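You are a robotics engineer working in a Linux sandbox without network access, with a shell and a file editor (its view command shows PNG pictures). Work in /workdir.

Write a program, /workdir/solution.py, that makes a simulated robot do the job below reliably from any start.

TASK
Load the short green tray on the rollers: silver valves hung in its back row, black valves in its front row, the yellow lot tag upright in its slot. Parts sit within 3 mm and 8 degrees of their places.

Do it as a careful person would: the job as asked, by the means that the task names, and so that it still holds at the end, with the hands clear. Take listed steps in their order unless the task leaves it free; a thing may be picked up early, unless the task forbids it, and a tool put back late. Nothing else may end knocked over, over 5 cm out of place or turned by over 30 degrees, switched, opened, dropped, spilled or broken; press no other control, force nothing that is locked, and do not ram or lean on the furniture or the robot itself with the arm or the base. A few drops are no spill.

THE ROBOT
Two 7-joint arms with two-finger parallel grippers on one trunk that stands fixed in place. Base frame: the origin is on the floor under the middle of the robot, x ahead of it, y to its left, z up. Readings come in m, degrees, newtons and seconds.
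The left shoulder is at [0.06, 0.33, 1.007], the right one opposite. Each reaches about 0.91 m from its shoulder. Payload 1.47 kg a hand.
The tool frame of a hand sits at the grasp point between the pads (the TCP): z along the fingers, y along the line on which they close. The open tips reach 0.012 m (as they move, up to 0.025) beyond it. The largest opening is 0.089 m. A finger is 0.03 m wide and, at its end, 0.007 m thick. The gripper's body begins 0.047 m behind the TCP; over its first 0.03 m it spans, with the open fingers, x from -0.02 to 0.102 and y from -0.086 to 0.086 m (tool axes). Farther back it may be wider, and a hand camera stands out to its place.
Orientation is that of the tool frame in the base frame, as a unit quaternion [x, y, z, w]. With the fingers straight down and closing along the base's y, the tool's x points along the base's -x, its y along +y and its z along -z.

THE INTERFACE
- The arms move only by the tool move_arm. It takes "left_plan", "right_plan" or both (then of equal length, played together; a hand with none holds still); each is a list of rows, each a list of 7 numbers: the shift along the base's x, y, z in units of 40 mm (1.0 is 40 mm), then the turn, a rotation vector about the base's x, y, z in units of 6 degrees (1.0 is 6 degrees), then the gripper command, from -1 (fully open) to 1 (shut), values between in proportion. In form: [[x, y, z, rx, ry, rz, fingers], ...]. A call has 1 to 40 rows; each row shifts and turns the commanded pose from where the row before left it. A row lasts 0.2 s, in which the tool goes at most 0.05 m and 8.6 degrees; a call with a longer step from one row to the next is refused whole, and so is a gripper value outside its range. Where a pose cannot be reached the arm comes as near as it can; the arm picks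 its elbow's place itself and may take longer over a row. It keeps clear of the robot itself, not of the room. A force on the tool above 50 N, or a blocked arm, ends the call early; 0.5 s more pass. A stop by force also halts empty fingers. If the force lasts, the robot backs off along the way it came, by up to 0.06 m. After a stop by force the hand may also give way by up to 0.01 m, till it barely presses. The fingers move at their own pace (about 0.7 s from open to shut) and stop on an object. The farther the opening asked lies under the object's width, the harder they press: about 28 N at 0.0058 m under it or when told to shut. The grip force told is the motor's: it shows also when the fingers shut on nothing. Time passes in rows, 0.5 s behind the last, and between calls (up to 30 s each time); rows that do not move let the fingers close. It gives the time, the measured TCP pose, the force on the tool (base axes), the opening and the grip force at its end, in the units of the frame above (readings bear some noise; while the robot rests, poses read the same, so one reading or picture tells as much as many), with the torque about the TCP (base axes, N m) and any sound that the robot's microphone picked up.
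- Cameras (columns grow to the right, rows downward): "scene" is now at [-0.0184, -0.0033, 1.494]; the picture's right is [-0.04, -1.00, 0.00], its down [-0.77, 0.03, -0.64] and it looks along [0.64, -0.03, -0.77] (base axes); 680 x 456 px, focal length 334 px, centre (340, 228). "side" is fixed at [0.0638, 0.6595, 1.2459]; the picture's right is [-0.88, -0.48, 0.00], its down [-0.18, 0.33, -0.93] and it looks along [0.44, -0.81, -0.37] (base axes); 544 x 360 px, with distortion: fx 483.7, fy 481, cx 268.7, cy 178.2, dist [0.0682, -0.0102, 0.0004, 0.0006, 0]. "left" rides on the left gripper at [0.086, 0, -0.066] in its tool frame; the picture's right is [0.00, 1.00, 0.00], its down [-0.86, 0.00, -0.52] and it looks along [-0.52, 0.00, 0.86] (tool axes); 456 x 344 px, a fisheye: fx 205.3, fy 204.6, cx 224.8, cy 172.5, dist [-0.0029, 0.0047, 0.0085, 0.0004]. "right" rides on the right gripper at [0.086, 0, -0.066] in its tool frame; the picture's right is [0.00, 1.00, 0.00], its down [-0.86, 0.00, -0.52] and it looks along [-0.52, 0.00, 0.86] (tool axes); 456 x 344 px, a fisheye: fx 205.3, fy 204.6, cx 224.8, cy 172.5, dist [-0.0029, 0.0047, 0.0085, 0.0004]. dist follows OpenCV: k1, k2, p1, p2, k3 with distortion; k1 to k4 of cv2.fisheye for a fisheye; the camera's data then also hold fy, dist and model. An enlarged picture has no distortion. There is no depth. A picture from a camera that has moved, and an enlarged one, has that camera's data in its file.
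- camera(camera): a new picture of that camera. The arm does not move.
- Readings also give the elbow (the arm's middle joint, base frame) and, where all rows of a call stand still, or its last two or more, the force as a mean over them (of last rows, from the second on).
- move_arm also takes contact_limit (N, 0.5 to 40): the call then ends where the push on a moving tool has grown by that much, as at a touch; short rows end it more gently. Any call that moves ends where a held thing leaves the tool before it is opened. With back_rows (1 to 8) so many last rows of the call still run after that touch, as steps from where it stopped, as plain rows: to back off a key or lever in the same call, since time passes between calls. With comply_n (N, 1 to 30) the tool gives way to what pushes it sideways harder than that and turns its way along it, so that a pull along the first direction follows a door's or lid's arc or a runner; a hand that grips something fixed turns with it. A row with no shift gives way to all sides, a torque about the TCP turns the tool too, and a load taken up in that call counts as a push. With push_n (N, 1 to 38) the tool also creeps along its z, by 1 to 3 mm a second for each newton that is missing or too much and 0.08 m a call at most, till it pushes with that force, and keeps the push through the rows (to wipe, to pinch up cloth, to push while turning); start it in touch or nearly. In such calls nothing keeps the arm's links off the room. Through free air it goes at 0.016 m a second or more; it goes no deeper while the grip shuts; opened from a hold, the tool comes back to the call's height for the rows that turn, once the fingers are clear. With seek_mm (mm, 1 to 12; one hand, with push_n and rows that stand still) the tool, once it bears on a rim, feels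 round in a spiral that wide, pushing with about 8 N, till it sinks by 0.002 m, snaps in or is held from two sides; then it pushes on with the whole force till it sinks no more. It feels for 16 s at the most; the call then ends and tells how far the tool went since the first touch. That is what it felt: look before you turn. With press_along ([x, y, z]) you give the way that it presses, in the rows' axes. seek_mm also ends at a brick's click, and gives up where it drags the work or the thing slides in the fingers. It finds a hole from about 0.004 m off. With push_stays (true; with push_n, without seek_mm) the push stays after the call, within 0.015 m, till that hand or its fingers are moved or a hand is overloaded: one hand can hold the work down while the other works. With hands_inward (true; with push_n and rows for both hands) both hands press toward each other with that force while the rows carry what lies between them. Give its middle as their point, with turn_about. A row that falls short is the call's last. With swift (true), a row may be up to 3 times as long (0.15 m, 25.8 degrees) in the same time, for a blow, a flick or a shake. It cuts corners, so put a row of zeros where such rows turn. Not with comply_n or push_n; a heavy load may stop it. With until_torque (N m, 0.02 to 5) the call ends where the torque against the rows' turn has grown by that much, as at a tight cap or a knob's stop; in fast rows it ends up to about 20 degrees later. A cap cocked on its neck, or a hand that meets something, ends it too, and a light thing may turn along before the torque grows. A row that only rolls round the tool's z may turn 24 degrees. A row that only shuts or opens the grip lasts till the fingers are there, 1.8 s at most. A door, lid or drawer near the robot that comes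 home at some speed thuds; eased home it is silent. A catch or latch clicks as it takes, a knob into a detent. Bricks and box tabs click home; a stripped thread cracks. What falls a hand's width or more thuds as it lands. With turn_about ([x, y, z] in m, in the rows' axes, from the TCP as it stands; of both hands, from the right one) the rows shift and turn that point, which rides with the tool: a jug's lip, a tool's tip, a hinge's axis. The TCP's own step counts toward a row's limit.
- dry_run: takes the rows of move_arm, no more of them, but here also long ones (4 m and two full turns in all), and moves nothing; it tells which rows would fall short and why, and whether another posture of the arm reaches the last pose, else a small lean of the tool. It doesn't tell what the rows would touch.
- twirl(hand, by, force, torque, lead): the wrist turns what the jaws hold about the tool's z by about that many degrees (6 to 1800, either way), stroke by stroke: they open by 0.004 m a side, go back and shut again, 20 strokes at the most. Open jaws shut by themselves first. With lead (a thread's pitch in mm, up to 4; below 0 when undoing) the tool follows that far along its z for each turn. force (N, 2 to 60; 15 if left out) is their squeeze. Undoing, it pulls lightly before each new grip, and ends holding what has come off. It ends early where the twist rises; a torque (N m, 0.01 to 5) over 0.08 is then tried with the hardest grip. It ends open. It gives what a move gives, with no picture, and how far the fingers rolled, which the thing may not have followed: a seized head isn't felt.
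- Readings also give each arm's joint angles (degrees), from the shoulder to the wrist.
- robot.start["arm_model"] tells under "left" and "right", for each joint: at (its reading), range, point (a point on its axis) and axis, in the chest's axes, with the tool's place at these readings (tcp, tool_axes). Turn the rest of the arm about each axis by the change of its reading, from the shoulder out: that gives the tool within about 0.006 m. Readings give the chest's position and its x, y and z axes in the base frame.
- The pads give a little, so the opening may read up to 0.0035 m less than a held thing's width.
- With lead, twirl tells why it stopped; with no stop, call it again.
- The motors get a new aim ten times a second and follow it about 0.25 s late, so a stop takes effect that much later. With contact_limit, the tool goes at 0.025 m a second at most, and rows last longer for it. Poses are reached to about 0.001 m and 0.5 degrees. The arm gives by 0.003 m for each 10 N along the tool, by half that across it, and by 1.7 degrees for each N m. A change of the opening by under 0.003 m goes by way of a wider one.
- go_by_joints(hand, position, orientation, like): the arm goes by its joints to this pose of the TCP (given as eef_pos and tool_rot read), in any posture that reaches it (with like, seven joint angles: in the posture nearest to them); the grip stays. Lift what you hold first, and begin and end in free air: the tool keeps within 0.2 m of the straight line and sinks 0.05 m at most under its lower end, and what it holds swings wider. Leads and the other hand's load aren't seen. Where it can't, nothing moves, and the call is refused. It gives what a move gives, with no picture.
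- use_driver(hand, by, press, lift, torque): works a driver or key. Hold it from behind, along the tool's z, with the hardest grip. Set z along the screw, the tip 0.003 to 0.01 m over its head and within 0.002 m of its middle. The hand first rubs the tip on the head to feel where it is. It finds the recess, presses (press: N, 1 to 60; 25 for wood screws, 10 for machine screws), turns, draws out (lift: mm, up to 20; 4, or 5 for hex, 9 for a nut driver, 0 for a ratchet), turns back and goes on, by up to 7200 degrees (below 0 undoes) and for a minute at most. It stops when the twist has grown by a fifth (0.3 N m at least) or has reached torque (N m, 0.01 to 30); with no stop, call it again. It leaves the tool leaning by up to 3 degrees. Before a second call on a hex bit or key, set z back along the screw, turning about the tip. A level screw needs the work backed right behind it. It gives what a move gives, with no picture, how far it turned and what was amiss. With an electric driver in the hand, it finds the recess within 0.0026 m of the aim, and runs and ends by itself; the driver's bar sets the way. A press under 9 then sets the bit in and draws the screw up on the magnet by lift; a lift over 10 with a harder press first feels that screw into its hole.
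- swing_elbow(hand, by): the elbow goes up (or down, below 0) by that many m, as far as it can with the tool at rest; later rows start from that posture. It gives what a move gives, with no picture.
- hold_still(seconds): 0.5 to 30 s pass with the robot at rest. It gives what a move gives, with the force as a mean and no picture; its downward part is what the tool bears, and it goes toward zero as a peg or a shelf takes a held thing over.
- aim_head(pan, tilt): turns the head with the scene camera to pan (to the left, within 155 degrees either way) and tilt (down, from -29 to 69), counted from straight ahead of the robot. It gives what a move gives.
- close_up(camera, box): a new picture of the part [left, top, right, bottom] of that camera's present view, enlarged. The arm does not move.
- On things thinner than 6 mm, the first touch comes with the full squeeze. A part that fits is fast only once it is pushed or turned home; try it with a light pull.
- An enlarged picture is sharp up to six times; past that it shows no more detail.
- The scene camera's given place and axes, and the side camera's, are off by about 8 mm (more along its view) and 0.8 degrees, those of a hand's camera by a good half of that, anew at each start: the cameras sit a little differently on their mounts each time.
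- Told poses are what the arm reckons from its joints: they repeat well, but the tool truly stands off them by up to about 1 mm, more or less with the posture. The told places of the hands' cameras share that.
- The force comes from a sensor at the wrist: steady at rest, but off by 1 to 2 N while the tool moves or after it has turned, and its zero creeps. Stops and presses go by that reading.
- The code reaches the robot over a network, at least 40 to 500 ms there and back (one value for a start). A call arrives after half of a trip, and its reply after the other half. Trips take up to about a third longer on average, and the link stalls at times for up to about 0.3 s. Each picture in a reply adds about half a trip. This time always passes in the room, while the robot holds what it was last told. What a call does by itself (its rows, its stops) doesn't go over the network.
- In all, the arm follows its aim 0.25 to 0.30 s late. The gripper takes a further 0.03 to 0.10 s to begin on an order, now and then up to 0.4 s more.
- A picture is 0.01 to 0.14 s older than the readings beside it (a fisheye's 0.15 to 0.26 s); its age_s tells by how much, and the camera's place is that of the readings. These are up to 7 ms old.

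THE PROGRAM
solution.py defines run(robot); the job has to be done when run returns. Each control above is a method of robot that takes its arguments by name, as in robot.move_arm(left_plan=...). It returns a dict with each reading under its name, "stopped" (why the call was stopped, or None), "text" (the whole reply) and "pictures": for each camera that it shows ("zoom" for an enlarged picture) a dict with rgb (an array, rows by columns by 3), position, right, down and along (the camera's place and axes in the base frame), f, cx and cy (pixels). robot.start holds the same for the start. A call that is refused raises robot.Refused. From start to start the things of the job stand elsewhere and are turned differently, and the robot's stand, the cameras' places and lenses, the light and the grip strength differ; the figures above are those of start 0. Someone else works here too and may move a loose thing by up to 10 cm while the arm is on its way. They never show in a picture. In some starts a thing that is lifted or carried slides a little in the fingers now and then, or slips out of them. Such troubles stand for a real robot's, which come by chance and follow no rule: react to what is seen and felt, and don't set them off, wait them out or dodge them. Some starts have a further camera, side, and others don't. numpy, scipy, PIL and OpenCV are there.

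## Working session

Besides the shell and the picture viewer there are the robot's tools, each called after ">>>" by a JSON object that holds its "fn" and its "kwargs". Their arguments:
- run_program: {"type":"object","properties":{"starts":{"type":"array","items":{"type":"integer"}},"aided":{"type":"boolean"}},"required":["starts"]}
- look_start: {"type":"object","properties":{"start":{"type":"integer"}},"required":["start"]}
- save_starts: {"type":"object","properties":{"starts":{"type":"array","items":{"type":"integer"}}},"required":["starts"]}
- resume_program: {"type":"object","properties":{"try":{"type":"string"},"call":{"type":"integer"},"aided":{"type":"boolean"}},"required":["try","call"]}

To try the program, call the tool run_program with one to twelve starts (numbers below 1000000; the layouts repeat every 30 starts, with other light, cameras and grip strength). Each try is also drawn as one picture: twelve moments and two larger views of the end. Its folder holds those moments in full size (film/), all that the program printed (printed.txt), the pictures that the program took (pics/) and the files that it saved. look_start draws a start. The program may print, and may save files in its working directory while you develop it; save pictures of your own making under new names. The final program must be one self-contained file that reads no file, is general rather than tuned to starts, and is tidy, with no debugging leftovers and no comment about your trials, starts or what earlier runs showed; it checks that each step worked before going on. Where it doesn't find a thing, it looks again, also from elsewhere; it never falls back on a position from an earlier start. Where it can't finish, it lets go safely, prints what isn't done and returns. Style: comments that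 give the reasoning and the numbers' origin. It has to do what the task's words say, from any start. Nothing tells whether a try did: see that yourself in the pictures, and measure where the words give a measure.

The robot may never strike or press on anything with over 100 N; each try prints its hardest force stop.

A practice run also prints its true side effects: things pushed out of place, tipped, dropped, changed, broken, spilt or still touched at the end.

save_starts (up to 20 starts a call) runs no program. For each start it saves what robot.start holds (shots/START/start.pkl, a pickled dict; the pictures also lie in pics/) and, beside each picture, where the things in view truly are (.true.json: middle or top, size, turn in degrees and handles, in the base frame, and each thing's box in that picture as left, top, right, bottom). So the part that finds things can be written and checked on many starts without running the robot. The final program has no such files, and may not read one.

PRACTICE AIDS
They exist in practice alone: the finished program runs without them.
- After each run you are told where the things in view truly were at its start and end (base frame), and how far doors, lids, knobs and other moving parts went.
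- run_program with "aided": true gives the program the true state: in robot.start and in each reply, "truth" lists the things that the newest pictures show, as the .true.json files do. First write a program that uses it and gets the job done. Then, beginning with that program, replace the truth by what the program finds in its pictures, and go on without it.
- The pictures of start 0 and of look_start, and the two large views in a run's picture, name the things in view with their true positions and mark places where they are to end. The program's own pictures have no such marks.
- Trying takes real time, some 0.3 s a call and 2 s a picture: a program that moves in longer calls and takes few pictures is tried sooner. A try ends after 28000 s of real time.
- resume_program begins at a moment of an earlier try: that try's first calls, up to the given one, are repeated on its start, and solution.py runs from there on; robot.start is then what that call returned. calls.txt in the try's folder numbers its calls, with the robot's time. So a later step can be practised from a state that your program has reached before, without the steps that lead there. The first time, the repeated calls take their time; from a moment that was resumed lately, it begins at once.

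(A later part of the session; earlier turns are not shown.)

View /workdir/tmp/a.png

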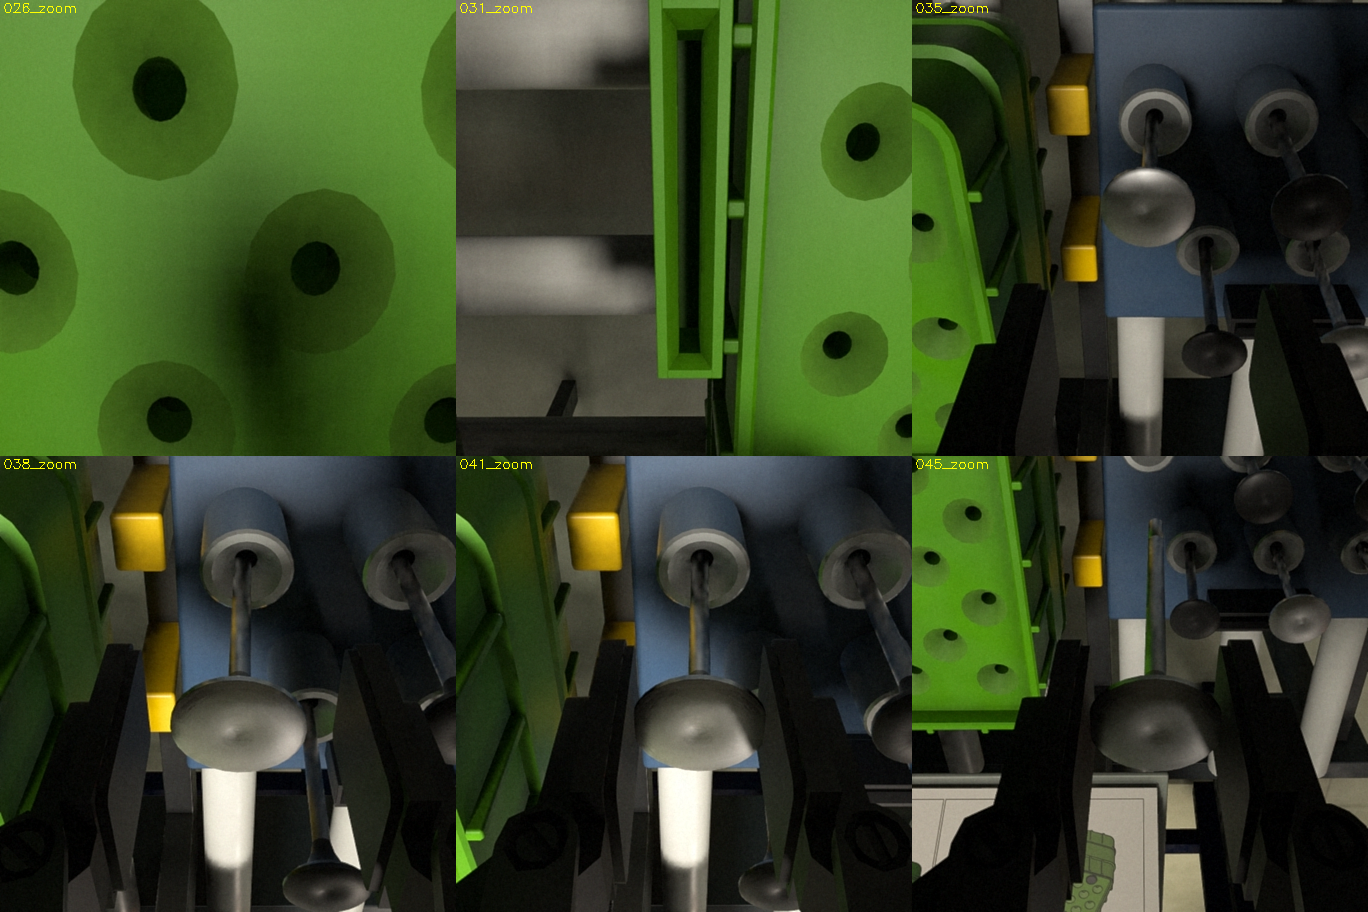

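View /workdir/tmp/b.png

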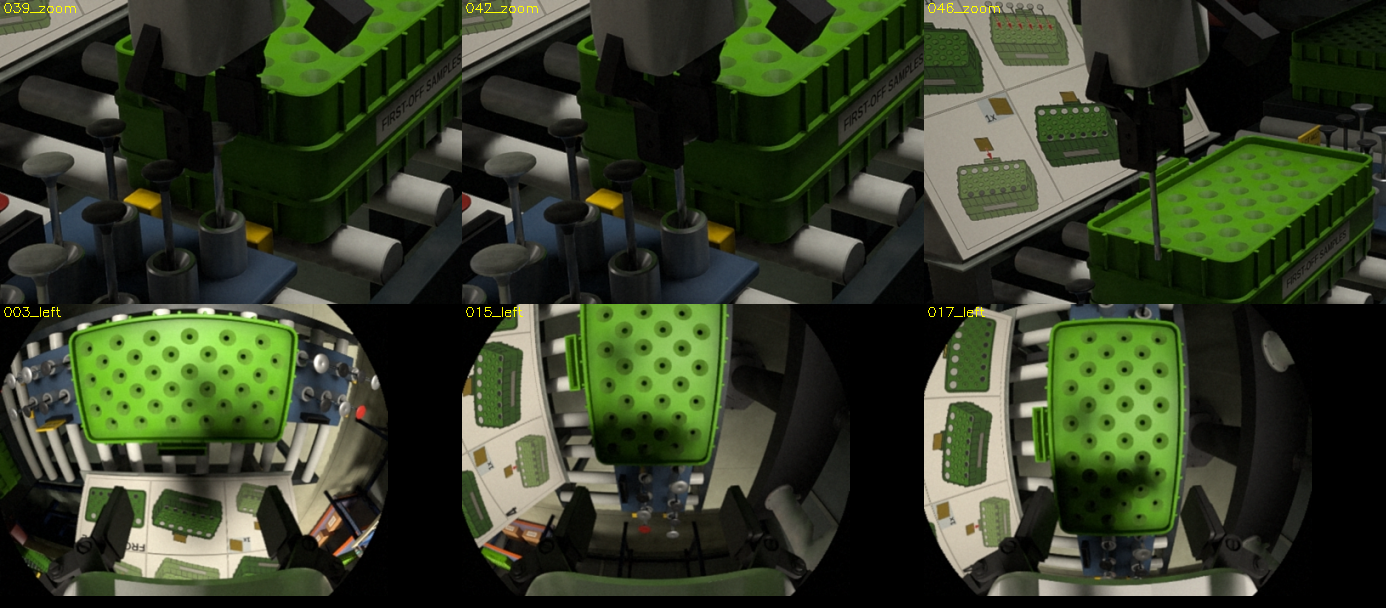

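```bash
cd /workdir; cat > tmp/geo.py <<'EOF'
import numpy as np, cv2, pickle
from scipy.spatial.transform import Rotation as Rot
from scipy.optimize import least_squares
from scipy import ndimage as ndi
np.set_printoptions(precision=4,suppress=True,linewidth=160)
def pose(p, m=None):
    R=Rot.from_matrix(np.array([p['right'],p['down'],p['along']]).T).as_matrix(); t=np.array(p['position'])
    if m is not None: t=t+R@m[:3]; R=R@Rot.from_rotvec(m[3:]).as_matrix()
    return R,t
def proj(p,P,m=None):
    R,t=pose(p,m); c=(np.asarray(P)-t)@R
    if p.get('model')=='fisheye':
        r=np.hypot(c[...,0],c[...,1])+1e-12; th=np.arctan2(r,c[...,2]); k=p['dist']
        s=th*(1+k[0]*th**2+k[1]*th**4+k[2]*th**6+k[3]*th**8)/r
    else: s=1/c[...,2]
    return np.stack([p['cx']+p['f']*s*c[...,0],p['cy']+p.get('fy',p['f'])*s*c[...,1]],-1)
def ortho(p,x0,x1,y0,y1,z,res,m=None):
    X,Y=np.meshgrid(np.arange(x1,x0,-res),np.arange(y1,y0,-res),indexing='ij')
    P=np.stack([X,Y,np.full_like(X,z)],-1); uv=proj(p,P,m).astype(np.float32)
    return cv2.remap(p['rgb'],uv[...,0],uv[...,1],cv2.INTER_CUBIC),P
def hit(p,uv,z,m=None):
    R,t=pose(p,m); d=R@np.array([(uv[0]-p['cx'])/p['f'],(uv[1]-p['cy'])/p['f'],1]); return t+d*(z-t[2])/d[2]
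EOF
cat > tmp/t1.py <<'EOF'
from geo import *
L=pickle.load(open('../runs/003_start0/log.pkl','rb'))
obs=[];ims=[]
for k,l in enumerate(L):
    if l['tag']!='tray': continue
    print(k,np.array(l['r']['left_eef_pos'])-l['st']['left_eef_pos'] if 'left_eef_pos' in l['r'] else l['r'].keys())
    p=l['pic']; im,P=ortho(p,0.42,0.65,-0.26,0.09,0.876,0.0005)
    g=np.log(im[...,1].astype(np.float32)+4)
    d=cv2.GaussianBlur(g,(0,0),10)-cv2.GaussianBlur(g,(0,0),4)
    mx=(d==ndi.maximum_filter(d,25))&(d>0.15)
    for i,j in zip(*np.nonzero(mx)):
        if 0.45<P[i,j,0]<0.605 and -0.225<P[i,j,1]<0.05:
            w=np.clip(d[i-8:i+9,j-8:j+9]-0.5*d[i,j],0,None); q=(P[i-8:i+9,j-8:j+9]*w[...,None]).sum((0,1))/w.sum()
            obs.append((k,q,proj(p,q))); cv2.circle(im,(j,i),2,(255,0,0),-1)
    ims.append(im)
cv2.imwrite('a.png',np.vstack([np.hstack(ims[i:i+2]) for i in (0,4)])[...,::-1])
print(np.array(sorted([o[1][:2] for o in obs if o[0]==0],key=lambda q:(round(q[0]/0.013),q[1])))[:14])
pickle.dump(obs,open('obs.pkl','wb'))
EOF
cd tmp; python3 t1.py
```

```text
0 dict_keys(['stopped', 'text', 'taken', 'truth'])
1 dict_keys(['stopped', 'text', 'taken', 'truth'])
2 dict_keys(['stopped', 'text', 'taken', 'truth'])
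3 dict_keys(['stopped', 'text', 'taken', 'truth'])
4 dict_keys(['stopped', 'text', 'taken', 'truth'])
5 dict_keys(['stopped', 'text', 'taken', 'truth'])
6 dict_keys(['stopped', 'text', 'taken', 'truth'])
7 dict_keys(['stopped', 'text', 'taken', 'truth'])
8 dict_keys(['stopped', 'text', 'taken', 'truth'])
9 dict_keys(['stopped', 'text', 'taken', 'truth'])
[[ 0.4726 -0.2112]
 [ 0.4726 -0.1652]
 [ 0.4726 -0.1195]
 [ 0.4729 -0.0734]
 [ 0.4727 -0.0274]
 [ 0.4726  0.0184]
 [ 0.4952 -0.1884]
 [ 0.4954 -0.1423]
 [ 0.4955 -0.0964]
 [ 0.4955 -0.0505]
 [ 0.4953 -0.0046]
 [ 0.4954  0.0413]
 [ 0.5179 -0.2114]
 [ 0.518  -0.1653]]
```

View /workdir/tmp/a.png

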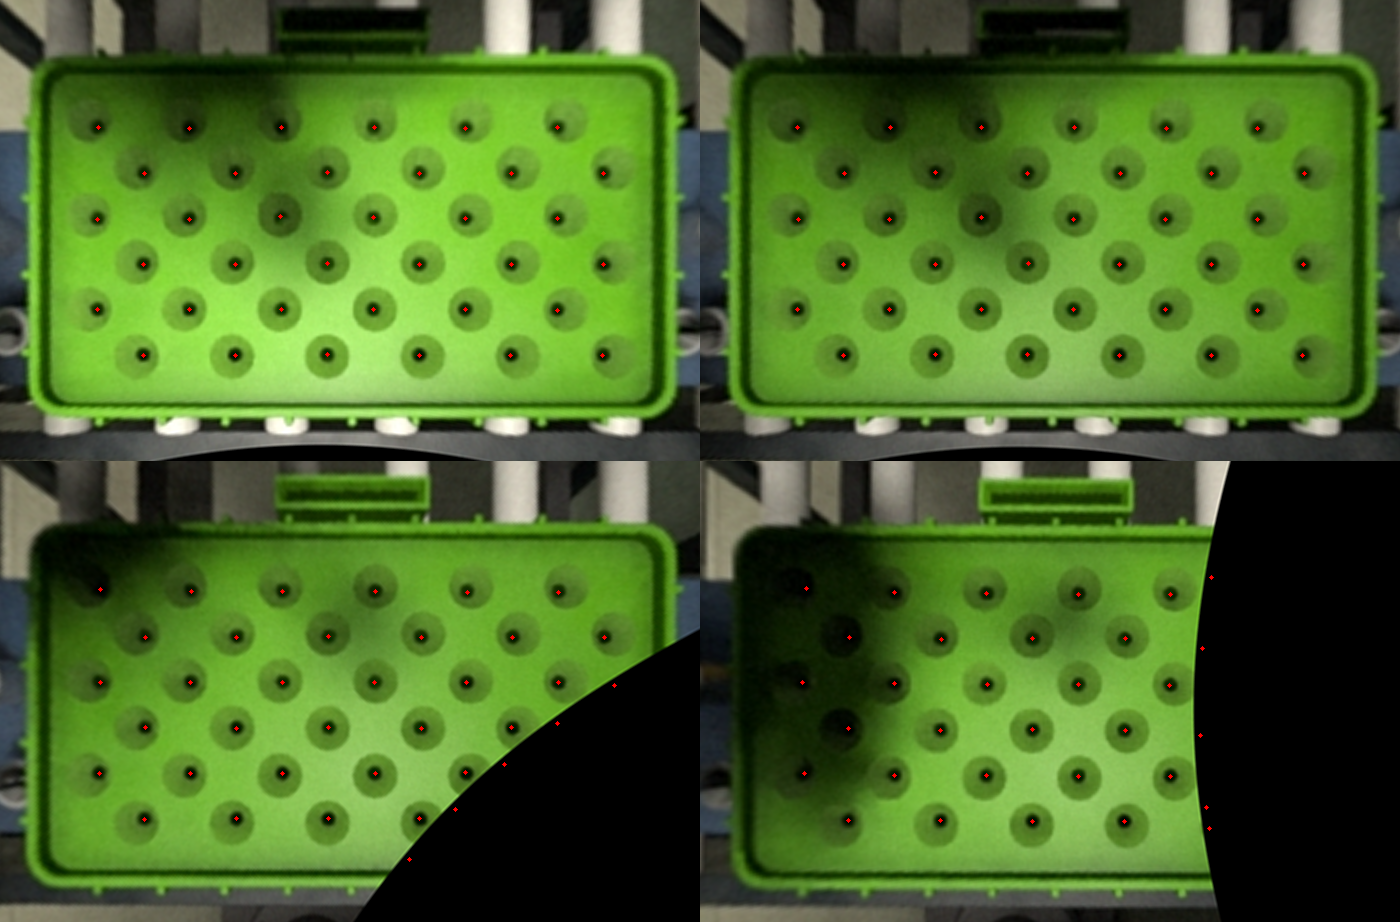

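```bash
cd /workdir/tmp; cat > t2.py <<'EOF'
from geo import *
L=pickle.load(open('../runs/003_start0/log.pkl','rb')); obs=pickle.load(open('obs.pkl','rb'))
print(L[0]['r']['text'], L[0]['r']['taken'])
def lat(a=0.046,b=0.023): return np.array([[(r-2.5)*b,(c-2.5)*a+(0.25 if r%2 else -0.25)*a,0] for r in range(6) for c in range(6)])
M=lat()+[0.529,-0.085,0.876]
O=[]
for k,q,uv in obs:
    d=np.linalg.norm(M-q,axis=1); i=d.argmin()
    if d[i]<0.005: O.append((k,i,uv))
ks=sorted(set(o[0] for o in O))
def res(x,free=True):
    W=Rot.from_rotvec(x[3:6]).apply(lat(*x[12:14]))+x[:3]
    out=[]
    for k in ks:
        oo=[o for o in O if o[0]==k]
        out.append(proj(L[k]['pic'],W[[o[1] for o in oo]],x[6:12])-np.array([o[2] for o in oo]))
    return np.concatenate(out).ravel() if free else out
x0=np.r_[0.529,-0.085,0.876,np.zeros(9),0.046,0.023]
s=least_squares(res,x0,loss='soft_l1',f_scale=0.3,x_scale=1e-3); x=s.x
print(x[:3],np.degrees(x[3:6]),x[6:9],np.degrees(x[9:12]),x[12:]*1000)
for k,r in zip(ks,res(x,False)): print(k,len(r),r.mean(0),r.std(0))
np.save('m0.npy',x[6:12])
# per view PnP with the common mount
for k in ks:
    oo=[o for o in O if o[0]==k]
    f=lambda y:(proj(L[k]['pic'],(Rot.from_rotvec(y[3:]).apply(lat())+y[:3])[[o[1] for o in oo]],x[6:12])-np.array([o[2] for o in oo])).ravel()
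    s=least_squares(f,x[:6],loss='soft_l1',f_scale=0.3,x_scale=1e-3); print(k,s.x[:3],np.degrees(s.x[3:]),np.median(abs(s.fun)))
for l in L[:10]:
    R=Rot.from_quat(l['st']['left_tool_rot']); Rc,t=pose(l['pic'])
    print(R.inv().apply(t-l['st']['left_eef_pos']), (R.inv()*Rot.from_matrix(Rc)).as_rotvec(degrees=True))
EOF
python3 t2.py
```

```text
taken 
[ 0.5298 -0.0877  0.8722] [ 0.0633 -0.3354 -0.1807] [-0.0029 -0.0009 -0.0003] [-0.1938  0.0337  0.1429] [46.693  23.0994]
0 36 [-0.0066  0.0217] [0.0962 0.2007]
1 36 [0.0867 0.0634] [0.0908 0.1247]
2 36 [ 0.0105 -0.2146] [0.2426 0.2054]
3 36 [-0.1455  0.0241] [0.2358 0.1948]
4 32 [-0.2038 -0.0995] [0.2286 0.2579]
5 27 [-0.1485  0.1006] [0.5819 0.3065]
6 36 [ 0.2223 -0.0262] [0.3569 0.2654]
7 28 [ 0.0674 -0.2587] [0.7189 1.0781]
8 36 [0.1267 0.1065] [0.244 0.193]
9 36 [ 0.0385 -0.0356] [0.1948 0.2505]
0 [ 0.5294 -0.0875  0.8752] [ 0.0381  0.2479 -0.1619] 0.17319555839659273
1 [ 0.5293 -0.0876  0.8752] [ 0.0462  0.2006 -0.1746] 0.1839375242376775
2 [ 0.5297 -0.0866  0.8742] [-0.4425 -0.1082 -0.3144] 0.21138392642564696
3 [ 0.5294 -0.0879  0.8744] [ 0.2019  0.1773 -0.1206] 0.20582022611874606
4 [ 0.5296 -0.0876  0.8747] [ 0.3017 -0.27   -0.2478] 0.17280875602925505
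5 [ 0.5295 -0.0878  0.8743] [ 0.5362  0.0761 -0.4576] 0.21097988450139837
6 [ 0.5301 -0.0882  0.8756] [ 0.5473 -0.2741 -0.2927] 0.17495207792516965
7 [ 0.5299 -0.0882  0.8739] [ 0.477  -0.4994 -0.2513] 0.1743030179813445
8 [ 0.5292 -0.0886  0.875 ] [ 0.3005  0.4002 -0.1046] 0.1363108374465014
9 [ 0.5295 -0.0878  0.8742] [ 0.047  -0.2602 -0.1477] 0.22624026267997266
[ 0.0856  0.0001 -0.0651] [-24.264  -24.3246  87.5862]
[ 0.0857 -0.0001 -0.0647] [-24.2988 -24.3217  87.6036]
[ 0.0849  0.0005 -0.0647] [-24.4428 -24.209   87.6173]
[ 0.0855  0.0004 -0.065 ] [-24.3669 -24.2947  87.6742]
[ 0.0858 -0.0002 -0.0654] [-24.3785 -24.3928  87.669 ]
[ 0.0861 -0.0009 -0.0646] [-24.4836 -24.3522  87.7724]
[ 0.0861 -0.001  -0.0648] [-24.4867 -24.3893  87.5712]
[ 0.0866 -0.0008 -0.0645] [-24.4745 -24.4905  87.6464]
[ 0.0857 -0.0002 -0.0648] [-24.4046 -24.3432  87.5776]
[ 0.0854  0.0003 -0.0648] [-24.3077 -24.3783  87.6267]
```

```bash
cd /workdir/tmp; cat > t3.py <<'EOF'
from geo import *
for i in range(12):
    s=pickle.load(open(f'../shots/{i}/start.pkl','rb'))
    o=[]
    for h in ('left','right'):
        R=Rot.from_quat(s[h+'_tool_rot']); Rc,t=pose(s['pictures'][h])
        o+=[R.inv().apply(t-s[h+'_eef_pos'])*1000, np.round((R.inv()*Rot.from_matrix(Rc)).as_rotvec(degrees=True),2)]
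    p=s['pictures']
    print(i,*[np.round(x,2) for x in o], p['left']['f'],p['right']['f'],p['left']['rgb'].shape[:2],p['scene']['f'],p['scene']['rgb'].shape[:2],p['scene'].get('model'),p['scene']['position'],s['head pan, tilt'],s['left_eef_pos'],s['right_eef_pos'])
EOF
python3 t3.py
cat > t4.py <<'EOF'
from geo import *
L=pickle.load(open('../runs/003_start0/log.pkl','rb')); m=np.load('m0.npy')
for k,l in enumerate(L): print(k,l['tag'],l['pic']['f'],l['pic']['position'])
a,_=ortho(L[10]['pic'],0.47,0.55,-0.13,-0.05,0.884,0.0002,m)
b,_=ortho(L[12]['pic'],0.56,0.64,-0.13,-0.05,0.895,0.0002,m)
c,_=ortho(L[11]['pic'],0.56,0.64,-0.13,-0.05,0.895,0.0002,m)
im=np.hstack([a,b,c]); im=(255*(im/255.)**0.7).astype(np.uint8)
cv2.imwrite('a.png',im[...,::-1])
EOF
python3 t4.py
```

```text
0 [ 85.6  -0.  -65.1] [-24.37 -24.29  87.6 ] [ 87.1  -0.4 -65.9] [-24.32 -24.29  87.67] 205.3 205.3 (344, 456) 333.8 (456, 680) None [-0.0184 -0.0033  1.494 ] [-2.2, 50.1] [0.3888, 0.0431, 1.1003] [0.3207, -0.2248, 1.1443]
1 [ 87.2   0.  -65. ] [-24.49 -24.45  87.52] [ 85.87  -0.4  -65.97] [-24.47 -24.36  87.57] 205.3 205.3 (344, 456) 276.9 (456, 680) None [-0.0287 -0.0221  1.4852] [-16.8, 56.3] [0.3917, -0.0152, 1.1308] [0.3381, -0.3159, 1.1566]
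2 [ 86.3    0.93 -65.3 ] [-24.26 -24.33  87.5 ] [ 86.27  -0.8  -65.87] [-24.26 -24.28  87.55] 205.3 205.3 (344, 456) 275.2 (456, 680) None [-0.0318  0.0124  1.4799] [10.0, 60.5] [0.3521, 0.1705, 1.1891] [0.3671, -0.1356, 1.1289]
3 [ 87.23  -0.91 -65.23] [-24.48 -24.49  87.45] [ 85.6    0.67 -65.9 ] [-24.56 -24.43  87.52] 205.3 205.3 (344, 456) 265.8 (456, 680) None [-0.0291 -0.0188  1.484 ] [-14.5, 57.3] [0.3906, 0.0226, 1.17] [0.3985, -0.4887, 1.1818]
4 [ 86.67   0.6  -65.27] [-24.38 -24.4   87.55] [ 86.1   -0.57 -65.8 ] [-24.48 -24.43  87.54] 205.3 205.3 (344, 456) 347.4 (456, 680) None [-0.019  -0.0028  1.4932] [-1.9, 50.6] [0.3683, 0.135, 1.1218] [0.3985, -0.2353, 1.0933]
5 [ 87.1    0.74 -64.8 ] [-24.41 -24.35  87.53] [ 86.1   -0.83 -65.7 ] [-24.35 -24.39  87.58] 205.3 205.3 (344, 456) 257.8 (456, 680) None [-0.021   0.0028  1.4905] [2.0, 52.5] [0.3732, 0.1178, 1.0847] [0.3394, -0.1963, 1.1868]
6 [ 85.7    0.23 -64.9 ] [-24.36 -24.41  87.54] [ 87.    -0.13 -66.22] [-24.27 -24.37  87.6 ] 205.3 205.3 (344, 456) 280.0 (456, 680) None [-0.0257 -0.012   1.486 ] [-9.0, 55.7] [0.4621, 0.0267, 1.1286] [0.3353, -0.3191, 1.1461]
7 [ 86.2   0.6 -65. ] [-24.51 -24.37  87.66] [ 86.8   -0.97 -65.8 ] [-24.49 -24.37  87.57] 205.3 205.3 (344, 456) 305.8 (456, 680) None [-0.0326 -0.0036  1.4783] [-3.0, 61.8] [0.3859, 0.0673, 1.1298] [0.3806, -0.2636, 1.126]
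8 [ 85.77  -0.7  -65.37] [-24.4  -24.36  87.6 ] [ 86.57   0.61 -65.87] [-24.39 -24.48  87.63] 205.3 205.3 (344, 456) 305.3 (456, 680) None [-0.0302  0.0118  1.4814] [9.4, 59.3] [0.3393, 0.1945, 1.186] [0.366, -0.1384, 1.0849]
9 [ 86.7  -0.8 -64.9] [-24.38 -24.45  87.52] [ 86.5   0.9 -65.7] [-24.4  -24.47  87.56] 205.3 205.3 (344, 456) 280.5 (456, 680) None [-0.0286  0.0131  1.4831] [10.1, 57.9] [0.3575, 0.1603, 1.1204] [0.3657, -0.1406, 1.0828]
10 [ 86.07   0.8  -65.07] [-24.37 -24.42  87.54] [ 87.    -0.49 -65.8 ] [-24.43 -24.43  87.56] 205.3 205.3 (344, 456) 296.6 (456, 680) None [-0.0296 -0.0173  1.4798] [-13.5, 58.9] [0.3915, -0.009, 1.1433] [0.3395, -0.4345, 1.1586]
11 [ 87.17   0.53 -64.97] [-24.41 -24.39  87.51] [ 85.9   -0.43 -65.7 ] [-24.5  -24.38  87.58] 205.3 205.3 (344, 456) 257.7 (456, 680) None [-0.0313 -0.0204  1.4821] [-16.1, 58.7] [0.391, -0.0253, 1.1611] [0.383, -0.402, 1.147]
0 tray 205.3 [ 0.4994 -0.0709  1.1063]
1 tray 205.3 [ 0.4991 -0.0703  1.1056]
2 tray 205.3 [ 0.4976 -0.0072  1.0586]
3 tray 205.3 [ 0.497  -0.1076  1.0585]
4 tray 205.3 [ 0.5272 -0.0862  1.0997]
5 tray 205.3 [ 0.5269 -0.0874  1.0994]
6 tray 205.3 [ 0.5287 -0.1074  1.0988]
7 tray 205.3 [ 0.5277 -0.147   1.079 ]
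8 tray 205.3 [ 0.483  -0.13    1.0892]
9 tray 205.3 [ 0.5044 -0.0863  1.026 ]
10 holes 901.9 [ 0.5044 -0.0864  1.0261]
11 slot 1128.8 [ 0.5469 -0.1473  1.0442]
12 slot 631.1 [ 0.6257 -0.1053  1.0352]
13 pre 535.1 [0.3961 0.1192 1.0252]
14 around 514.4 [0.3971 0.1194 0.9599]
15 around 1442.8 [0.0638 0.6595 1.2459]
16 gripped 514.4 [0.3971 0.1194 0.9601]
17 gripped 1442.8 [0.0638 0.6595 1.2459]
18 lifted 514.4 [0.3973 0.119  1.0851]
19 lifted 1079.8 [0.0638 0.6595 1.2459]Traceback (most recent call last):
  File "/workdir/tmp/t4.py", line 7, in <module>
    im=np.hstack([a,b,c]); im=(255*(im/255.)**0.7).astype(np.uint8)
    return _nx.concatenate(arrs, 1, dtype=dtype, casting=casting)
           ~~~~~~~~~~~~~~~^^^^^^^^^^^^^^^^^^^^^^^^^^^^^^^^^^^^^^^
ValueError: all the input array dimensions except for the concatenation axis must match exactly, but along dimension 0, the array at index 0 has size 401 and the array at index 1 has size 400
```

View /workdir/tmp/a.png

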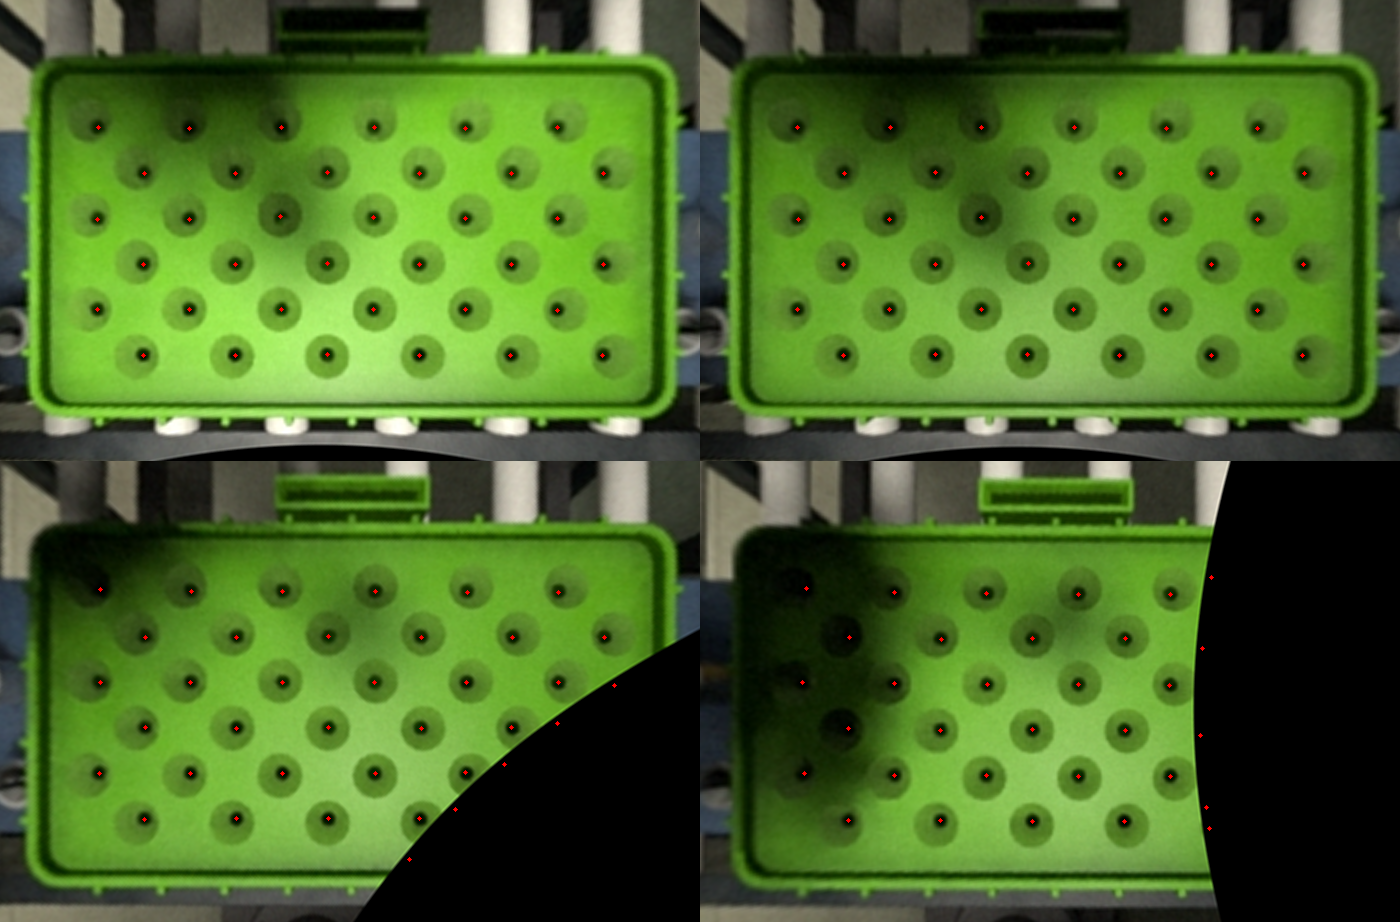

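```bash
cd /workdir/tmp; cat > t4.py <<'EOF'
from geo import *
L=pickle.load(open('../runs/003_start0/log.pkl','rb')); m=np.load('m0.npy')
a,_=ortho(L[10]['pic'],0.47,0.55,-0.13,-0.05,0.884,0.0002,m)
b,_=ortho(L[12]['pic'],0.57,0.65,-0.13,-0.05,0.895,0.0002,m)
c,_=ortho(L[11]['pic'],0.57,0.65,-0.13,-0.05,0.895,0.0002,m)
im=np.hstack([a[:400,:400],b[:400,:400],c[:400,:400]]); im=(255*(im/255.)**0.7).astype(np.uint8)
cv2.imwrite('a.png',im[...,::-1])
# countersink rim fits at high zoom
from scipy.optimize import minimize
def rim(p,c,z,r,m):
    g=cv2.GaussianBlur(np.log(p['rgb'][...,1].astype(np.float32)+4),(0,0),0.8)
    a=np.linspace(0,2*np.pi,48,endpoint=False); rr=np.linspace(r-0.003,r+0.003,61)
    P=np.stack([c[0]+rr[None]*np.cos(a)[:,None],c[1]+rr[None]*np.sin(a)[:,None],np.full((48,61),z)],-1)
    uv=proj(p,P,m).astype(np.float32); s=cv2.remap(g,uv[...,0],uv[...,1],cv2.INTER_LINEAR)
    d=np.gradient(ndi.gaussian_filter1d(s,1.5,axis=1),axis=1); e=rr[d.argmax(1)]
    A=np.c_[np.ones(48),np.cos(a),np.sin(a)]
    x=least_squares(lambda x:(A@x-e)*1000,[r,0,0],loss='cauchy',f_scale=0.2,x_scale=1e-3).x
    return np.array([c[0]+x[1],c[1]+x[2],x[0]])
def lat(a=0.046,b=0.023): return np.array([[(r-2.5)*b,(c-2.5)*a+(0.25 if r%2 else -0.25)*a,0] for r in range(6) for c in range(6)])
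M=lat()+[0.5295,-0.0875,0]
O=[]
for k in range(13):
    p=L[k]['pic']
    for i,c in enumerate(M):
        uv=proj(p,c+[0,0,0.884],m); R,t=pose(p,m); d=c+[0,0,0.884]-t; ang=np.degrees(np.arccos(-d[2]/np.linalg.norm(d)))
        rp=p['f']*0.013/np.linalg.norm(d)
        if ang<32 and rp<uv[0]<456-rp and rp<uv[1]<p['rgb'].shape[0]-rp:
            q=rim(p,c,0.884,0.011,m); q=rim(p,q,0.884,0.011,m); O.append((k,i,proj(p,[q[0],q[1],0.884],m),q[2]))
ks=sorted(set(o[0] for o in O))
def res(x,free=True):
    W=Rot.from_rotvec(x[3:6]).apply(lat(*x[12:14]))+x[:3]
    out=[]
    for k in ks:
        oo=[o for o in O if o[0]==k]
        out.append((proj(L[k]['pic'],W[[o[1] for o in oo]],x[6:12])-np.array([o[2] for o in oo]))*205/L[k]['pic']['f'])
    return np.concatenate(out).ravel() if free else out
x0=np.r_[0.529,-0.085,0.876,np.zeros(9),0.046,0.023]
s=least_squares(res,x0,loss='soft_l1',f_scale=0.2,x_scale=1e-3); x=s.x
print(x[:3],np.degrees(x[3:6]),x[6:9],np.degrees(x[9:12]),x[12:]*1000)
for k,r in zip(ks,res(x,False)): print(k,len(r),r.mean(0),r.std(0),np.median([o[3] for o in O if o[0]==k]))
np.save('m1.npy',x[6:12])
EOF
python3 t4.py
```

```text
[ 0.53   -0.088   0.8799] [ 0.2032 -0.1383 -0.0602] [-0.0032 -0.0013 -0.0002] [-0.2287  0.0928  0.0431] [46.8249 23.191 ]
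0 31 [0.035  0.0159] [0.1518 0.5482] 0.010510059891172905
1 31 [0.1082 0.0325] [0.1453 0.1592] 0.010501909527309075
2 20 [ 0.1725 -0.2285] [0.6181 0.2926] 0.010534532772667651
3 26 [-0.1907  0.0281] [0.1356 0.2355] 0.010517692382008118
4 27 [-0.1273 -0.1296] [0.1244 0.3986] 0.010545056319178188
5 24 [-0.1549 -0.0108] [0.5712 0.3978] 0.010480482154055759
6 32 [-0.0522  0.0505] [0.7003 0.4851] 0.010412392372534492
7 14 [0.0411 0.0703] [0.3734 0.2708] 0.010387234072288677
8 25 [0.011  0.0091] [0.3378 0.225 ] 0.010531085706579258
9 18 [ 0.0909 -0.0371] [0.1373 0.195 ] 0.010576461442533658
10 1 [-0.4123 -0.5269] [0. 0.] 0.010749945973101478
11 1 [-0.3645 -0.2167] [0. 0.] 0.010745954653914572
12 1 [-0.2481 -0.2411] [0. 0.] 0.010761947761697898
```

View /workdir/tmp/a.png

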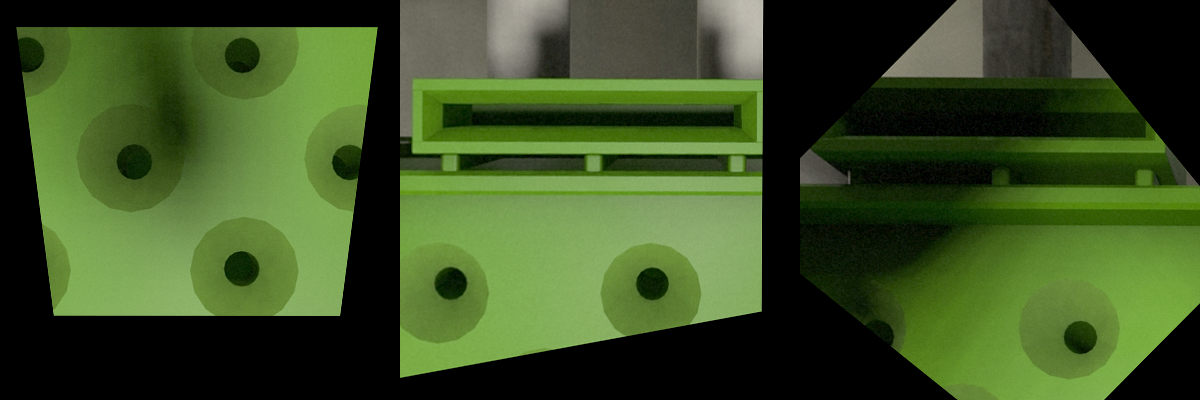

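```bash
cd /workdir; cat > tmp/base.py <<'EOF'
import numpy as np, pickle
from scipy.spatial.transform import Rotation as Rot
DOWN = Rot.from_quat([0,1,0,0]); CAM=np.array([0.0864,0,-0.0655]); SIDE={'left':1,'right':-1}
Z=np.array([0,0,1.])
def ori(yaw=0, pitch=0, roll=0):
    return Rot.from_euler('ZYX', [yaw,pitch,roll], degrees=True)*DOWN
def grip_for(gap): return float(np.clip(1-2*gap/0.0892,-1,1))
class Dev:
    def __init__(s, robot):
        s.r=robot; s.st=robot.start; s.log=[]; s.g={'left':-1,'right':-1}; s.bias={}; s.truth=robot.start['truth']
        for h in SIDE:
            s.bias[h]=robot.start['pictures'][h]['position']-Rot.from_quat(s.st[h+'_tool_rot']).apply(CAM)-s.st[h+'_eef_pos']
    def pose(s,h): return np.array(s.st[h+'_eef_pos'])+s.bias[h], Rot.from_quat(s.st[h+'_tool_rot'])
    def brief(s, hand, tag=''):
        st=s.st; p,R=s.pose(hand)
        print(tag,hand, 't',st['time'], np.round(p,4), np.round((R*DOWN.inv()).as_euler('ZYX',degrees=True),1), 'F',st[hand+'_contact_force'],'gap',st[hand+'_finger_gap'],st[hand+'_gripper_force'],'j',np.round(st[hand+'_joint angles']).astype(int), st['stopped'] or '', [l for l in st['text'].split('\n') if not l.startswith(('left','right','time','chest','head'))])
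    def go(s, hand, way, g=None, step=0.04, tag='', **kw):
        if g is not None: s.g[hand]=g
        p0,R0=s.pose(hand); rows=[]
        for p,R in way:
            d = np.array(p)-p0; w = np.degrees((R*R0.inv()).as_rotvec())
            n = int(max(1, np.ceil(np.linalg.norm(d)/step), np.ceil(np.linalg.norm(w)/8)))
            rows += [list(d/n/0.04)+list(w/n/6)+[s.g[hand]] for _ in range(n)]
            p0,R0=np.array(p),R
        rows.append([0]*6+[s.g[hand]])
        s.st = s.r.move_arm(**{hand+'_plan': rows}, **kw)
        s.brief(hand,tag+' err %.1f'%(1000*np.linalg.norm(s.pose(hand)[0]-p0)))
    def grip(s, hand, g):
        s.g[hand]=g
        s.st=s.r.move_arm(**{hand+'_plan': [[0]*6+[g]]}); s.brief(hand,'grip')
    def pic(s, cam, box=None, tag='', **extra):
        r = s.r.camera(camera=cam) if box is None else s.r.close_up(camera=cam, box=[int(b) for b in box])
        p = r['pictures'][cam if box is None else 'zoom']; s.truth=r['truth']
        s.log.append(dict(cam=cam, box=box, tag=tag, pic=p, st={k:v for k,v in s.st.items() if k!='pictures'}, truth=r['truth'], **extra))
        return p
def yaw_for(h,p,off=50): return np.degrees(np.arctan2(p[1]-0.33*SIDE[h],p[0]-0.06))+SIDE[h]*off
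def run(robot):
    d=Dev(robot)
    try: job(d)
    finally: pickle.dump(d.log, open('log.pkl','wb'))
def job(d):
    T=d.truth
    c=np.array([t for t in T if 'tray' in t['name']][0]['centre']); c=np.array([round((c[0]-0.0375)/0.05)*0.05+0.03,c[1]-0.0003,0.881])
    def hole(r,k): return c+[(r-2.5)*0.0232,(k-2.5)*0.0468+(0.25 if r%2 else -0.25)*0.0468,0]
    def park(h):
        p=c+[-0.05,SIDE[h]*0.36,0.2]; p[0]=max(p[0],0.36); d.go(h,[(p,ori(yaw_for(h,p)))],tag='park')
    for h in SIDE: park(h)
    sc=d.r.start['pictures']['scene']; v=c-sc['position']; u=np.array([sc['cx']+sc['f']*(v@sc['right'])/(v@sc['along']),sc['cy']+sc['f']*(v@sc['down'])/(v@sc['along'])])
    d.pic('scene',tag='scene',c=c); box=[u[0]-90,u[1]-60,u[0]+90,u[1]+60]; d.pic('scene',box,tag='scenezoom',c=c)
    for h,s in SIDE.items():
        y0=yaw_for(h,c,0)
        for off,pitch,roll,dx,dy,dz in [(25,0,0,-0.03,0.06,0.20),(70,25,0,0,0.03,0.19),(125,0,0,0,0.05,0.16),(70,-10,0,-0.03,0.0,0.16)]:
            R=ori(y0+s*off,pitch,roll); d.go(h,[(c+[dx,s*dy,dz]-R.apply(CAM),R)],tag='cal'); d.pic(h,tag='cal',c=c)
        for dy in (0.24,0.34):
            p=c+[-0.01,s*dy,0.20]; R=ori(yaw_for(h,p,60),20); d.go(h,[(p-R.apply(CAM),R)],tag='survey'); d.pic(h,tag='survey',c=c); d.pic(h,[115,20,335,240],tag='surveyzoom',c=c)
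        park(h)
    for kind,row,dia in (('silver',5,0.030),('black',0,0.025)):
        for h,s in SIDE.items():
            V=[np.array(t['centre']) for t in T if kind in t['name'] and s*(t['centre'][1]-c[1])>0]
            for i,v in enumerate(sorted(V,key=lambda v:s*v[1])):
                head=np.array([v[0]+0.0003,v[1]-0.0022,0.882]); R=ori(yaw_for(h,head))
                d.go(h,[(head+Z*0.07+R.apply([-0.04,0,0]),R)],g=grip_for(dia+0.012),tag='look')
                d.pic(h,[145,50,305,210],tag='pre',head=head,kind=kind,c=c)
                d.go(h,[(head+Z*0.035,R)],tag='over')
                d.go(h,[(head+Z*0.013,R)],step=0.01,contact_limit=6,tag='down')
                d.grip(h,1)
                H=hole(row,5-i if s>0 else i)
                R2=Rot.from_euler('x',-3,degrees=True)*R
                R2=Rot.from_euler('z',yaw_for(h,H)-yaw_for(h,head),degrees=True)*R2
                up=lambda z,P:P+Z*z+R2.apply([0,0,-0.013])
                d.go(h,[(head+Z*0.06,R)],step=0.02,tag='lift')
                d.go(h,[(head+Z*0.128,R),(up(0.114,H),R2)],tag='carry')
                d.pic(h,[165,125,285,285],tag='held',hole=H,kind=kind,c=c)
                d.go(h,[(up(0.017,H),R2)],step=0.01,contact_limit=6,tag='insert')
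                d.grip(h,grip_for(dia+0.008))
                d.go(h,[(H+Z*0.08+R.apply([-0.03,0,0]),R2)],tag='up')
                d.pic(h,[125,40,325,240],tag='after',hole=H,kind=kind,c=c)
                print([t for t in d.truth if np.linalg.norm(np.array(t['centre'][:2])-H[:2])<0.02])
            park(h)
    h='right'; t=np.array([t for t in T if 'tag' in t['name']][0]['centre']); top=np.array([t[0],t[1],0.855]); R=ori(-90)
    d.go(h,[(top+[0,-0.06,0.11],R)],g=grip_for(0.022),tag='look'); d.pic(h,[145,40,305,200],tag='tagpre',c=c)
    d.go(h,[(top+[0,0,0.06],R)]); d.pic(h,[165,100,285,260],tag='tagpre2',c=c)
    d.go(h,[(top+Z*0.008,R)],step=0.01,contact_limit=6,tag='down'); d.grip(h,1)
    d.go(h,[(top+Z*0.06,R)],step=0.02,tag='lift')
    S=c+[0.0975,0,0.014]
    d.go(h,[(top+Z*0.135,R),(S+Z*0.09,R)],tag='carry'); d.pic(h,[165,110,285,280],tag='tagheld',c=c); d.pic('scene',box,tag='tagheldscene',c=c)
    d.go(h,[(S+Z*0.02,R)],step=0.005,contact_limit=6,tag='insert'); d.pic(h,[165,110,285,280],tag='tagin',c=c)
    d.grip(h,grip_for(0.02)); d.go(h,[(S+Z*0.10,R)]); d.pic(h,[165,110,285,280],tag='tagafter',c=c); park(h)
    d.pic('scene',box,tag='end',c=c)
EOF
cp tmp/base.py solution.py
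```

```text
(no output)
```

>>> {"fn": "run_program", "kwargs": {"starts": [0], "aided": true}}

```text
start 0: the program ran to its end; ended at 335 s after 199 calls; force stops 0; side effects: none; picture: runs/004_start0/film.png
truly, at the start (base frame, m): silver inlet valve middle [0.482, 0.277, 0.834], turned -180.0 degrees; black exhaust valve middle [0.482, 0.225, 0.834], turned -180.0 degrees; black exhaust valve middle [0.482, 0.173, 0.834], turned -180.0 degrees; silver inlet valve middle [0.482, 0.121, 0.834], turned -180.0 degrees; silver inlet valve middle [0.547, 0.199, 0.834], turned -180.0 degrees; black exhaust valve middle [0.547, 0.147, 0.834], turned -180.0 degrees; black exhaust valve middle [0.482, -0.299, 0.834], turned -180.0 degrees; silver inlet valve middle [0.482, -0.351, 0.834], turned -180.0 degrees; silver inlet valve middle [0.482, -0.403, 0.834], turned -180.0 degrees; black exhaust valve middle [0.547, -0.325, 0.834], turned -180.0 degrees; black exhaust valve middle [0.547, -0.377, 0.834], turned -180.0 degrees; silver inlet valve middle [0.547, -0.429, 0.834], turned -180.0 degrees; yellow lot tag middle [0.6, -0.375, 0.822], turned -90.0 degrees; short green tray middle [0.537, -0.087, 0.835], turned -90.0 degrees; red reject valve middle [0.547, 0.251, 0.834], turned -180.0 degrees; valve carrier middle [0.53, 0.201, 0.798], turned -90.0 degrees
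truly, at the end (base frame, m): silver inlet valve middle [0.589, -0.051, 0.837], turned 151.0 degrees; black exhaust valve middle [0.473, -0.075, 0.835], turned 153.0 degrees; black exhaust valve middle [0.473, -0.028, 0.835], turned 150.0 degrees; silver inlet valve middle [0.588, 0.043, 0.837], turned 175.0 degrees; silver inlet valve middle [0.589, -0.003, 0.837], turned 166.0 degrees; black exhaust valve middle [0.473, 0.019, 0.835], turned 155.0 degrees; black exhaust valve middle [0.472, -0.215, 0.835], turned -168.0 degrees; silver inlet valve middle [0.589, -0.191, 0.837], turned -152.0 degrees; silver inlet valve middle [0.588, -0.144, 0.837], turned -158.0 degrees; black exhaust valve middle [0.473, -0.168, 0.835], turned -155.0 degrees; black exhaust valve middle [0.473, -0.121, 0.835], turned -147.0 degrees; silver inlet valve middle [0.588, -0.097, 0.837], turned -151.0 degrees; yellow lot tag middle [0.628, -0.086, 0.902], turned -90.0 degrees; red reject valve middle [0.482, -0.455, 0.834], turned -180.0 degrees; red reject valve middle [0.547, 0.251, 0.834], turned -180.0 degrees; valve carrier middle [0.53, -0.375, 0.798], turned -90.0 degrees
truly, parts that move: twelfth track roller turns from 0 (shut) to 360 (open) degrees: -0 at the start, -0 to 0.4 on the way, 0.4 at the end; eighth track roller turns from 0 (shut) to 360 (open) degrees: -0 at the start, -9.5 to 4.7 on the way, 4.7 at the end; ninth track roller turns from 0 (shut) to 360 (open) degrees: -0 at the start, -8.8 to 2.1 on the way, 2.1 at the end; seventh track roller turns from 0 (shut) to 360 (open) degrees: -0 at the start, -10.2 to 3.9 on the way, -4 at the end; sixth track roller turns from 0 (shut) to 360 (open) degrees: -0 at the start, -10.3 to -0 on the way, -7 at the end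; tenth track roller turns from 0 (shut) to 360 (open) degrees: -0 at the start, -0 to 0.4 on the way, 0.4 at the end; eleventh track roller turns from 0 (shut) to 360 (open) degrees: -0 at the start, -0 to 0.4 on the way, 0.4 at the end; fourth track roller turns from 0 (shut) to 360 (open) degrees: -0 at the start, -1.3 to -0 on the way, -0.7 at the end
03.2 [ 0.472  -0.1217  0.9114] [-23.6  -2.8  -2. ] F [0.0, 0.0, -0.3] gap 0.0244 28.1 j [  66    3  -38  124   -2   54 -127]  []
grip right t 304.7 [ 0.4719 -0.1218  0.9113] [-23.6  -2.8  -2. ] F [0.2, -0.1, 0.1] gap 0.0333 0.1 j [  66    3  -38  124   -2   54 -127]  []
up err 0.6 right t 306.2 [ 0.4891 -0.1477  0.9608] [-23.1  -2.1  -1.8] F [0.1, 0.0, 0.0] gap 0.0333 0.0 j [  63    0  -39  118   -3   62 -131]  []
[{'name': 'black exhaust valve', 'centre': [0.473, -0.123, 0.835], 'size': [0.025, 0.025, 0.096], 'yaw': -147.0, 'tilt': 1, 'foot_top_z': [0.787, 0.883]}]
park err 0.6 right t 309.6 [ 0.4799 -0.447   1.0815] [-65.5  -0.2   0.1] F [0.2, 0.0, -0.1] gap 0.0333 0.1 j [  45  -15  -52  107  -12   82 -120]  []
look err 0.2 right t 311.7 [ 0.6    -0.4349  0.9652] [-89.8  -0.3  -0. ] F [0.1, -0.2, 0.2] gap 0.0221 0.0 j [  36   25  -56   97   22   70 -116]  []
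 err 0.5 right t 313.7 [ 0.5998 -0.375   0.9145] [-89.9   0.2   0.1] F [0.2, -0.4, -0.2] gap 0.0221 0.1 j [  41   25  -53  104   23   62 -110]  []
down err 0.8 right t 317.3 [ 0.5995 -0.3756  0.8632] [-89.9   0.2   0.1] F [0.1, 0.1, 0.4] gap 0.0221 0.0 j [  40   30  -51  107   28   56 -114]  []
grip right t 318.8 [ 0.5995 -0.3756  0.8634] [-90.3   0.2   0.1] F [0.1, 0.2, 0.4] gap 0.004 25.7 j [  40   30  -51  107   28   56 -113]  []
lift err 0.8 right t 320.5 [ 0.6007 -0.3747  0.9152] [-89.9  -0.2  -0.2] F [0.1, 0.0, -0.2] gap 0.004 25.6 j [  42   26  -54  103   24   63 -111]  []
carry err 1.1 right t 323.6 [ 0.6266 -0.0868  0.9845] [-90.    0.2   0.1] F [0.3, 0.1, 0.1] gap 0.004 26.0 j [ 54  37 -46  73  26  80 -81]  []
insert err 28.8 right t 327.6 [ 0.6275 -0.0863  0.9438] [-90.   -0.2   0. ] F [0.0, -0.1, 0.8] gap 0.004 26.2 j [ 54  38 -44  78  26  74 -81] stopped in row 11 (right hand): the force on the tool changed by as much as was asked; the commanded pose now lies on the row's line, as far along as the tool got ["stopped in row 11 (right hand): the force on the tool changed by as much as was asked; the commanded pose now lies on the row's line, as far along as the tool got"]
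grip right t 329.4 [ 0.6275 -0.0863  0.9437] [-90.   -0.2   0. ] F [0.1, -0.1, 0.0] gap 0.0201 0.0 j [ 54  38 -44  78  26  74 -81]  []
 err 0.4 right t 330.9 [ 0.6276 -0.0877  0.9949] [-90.   -0.1   0.1] F [0.0, 0.2, -0.1] gap 0.0201 0.0 j [ 52  36 -44  71  24  82 -80]  []
park err 1.8 right t 334.5 [ 0.4786 -0.4481  1.0803] [-65.3   0.2  -0.1] F [-0.4, 0.0, -0.1] gap 0.0201 0.0 j [  53  -18  -59  107  -15   83 -117]  []
```

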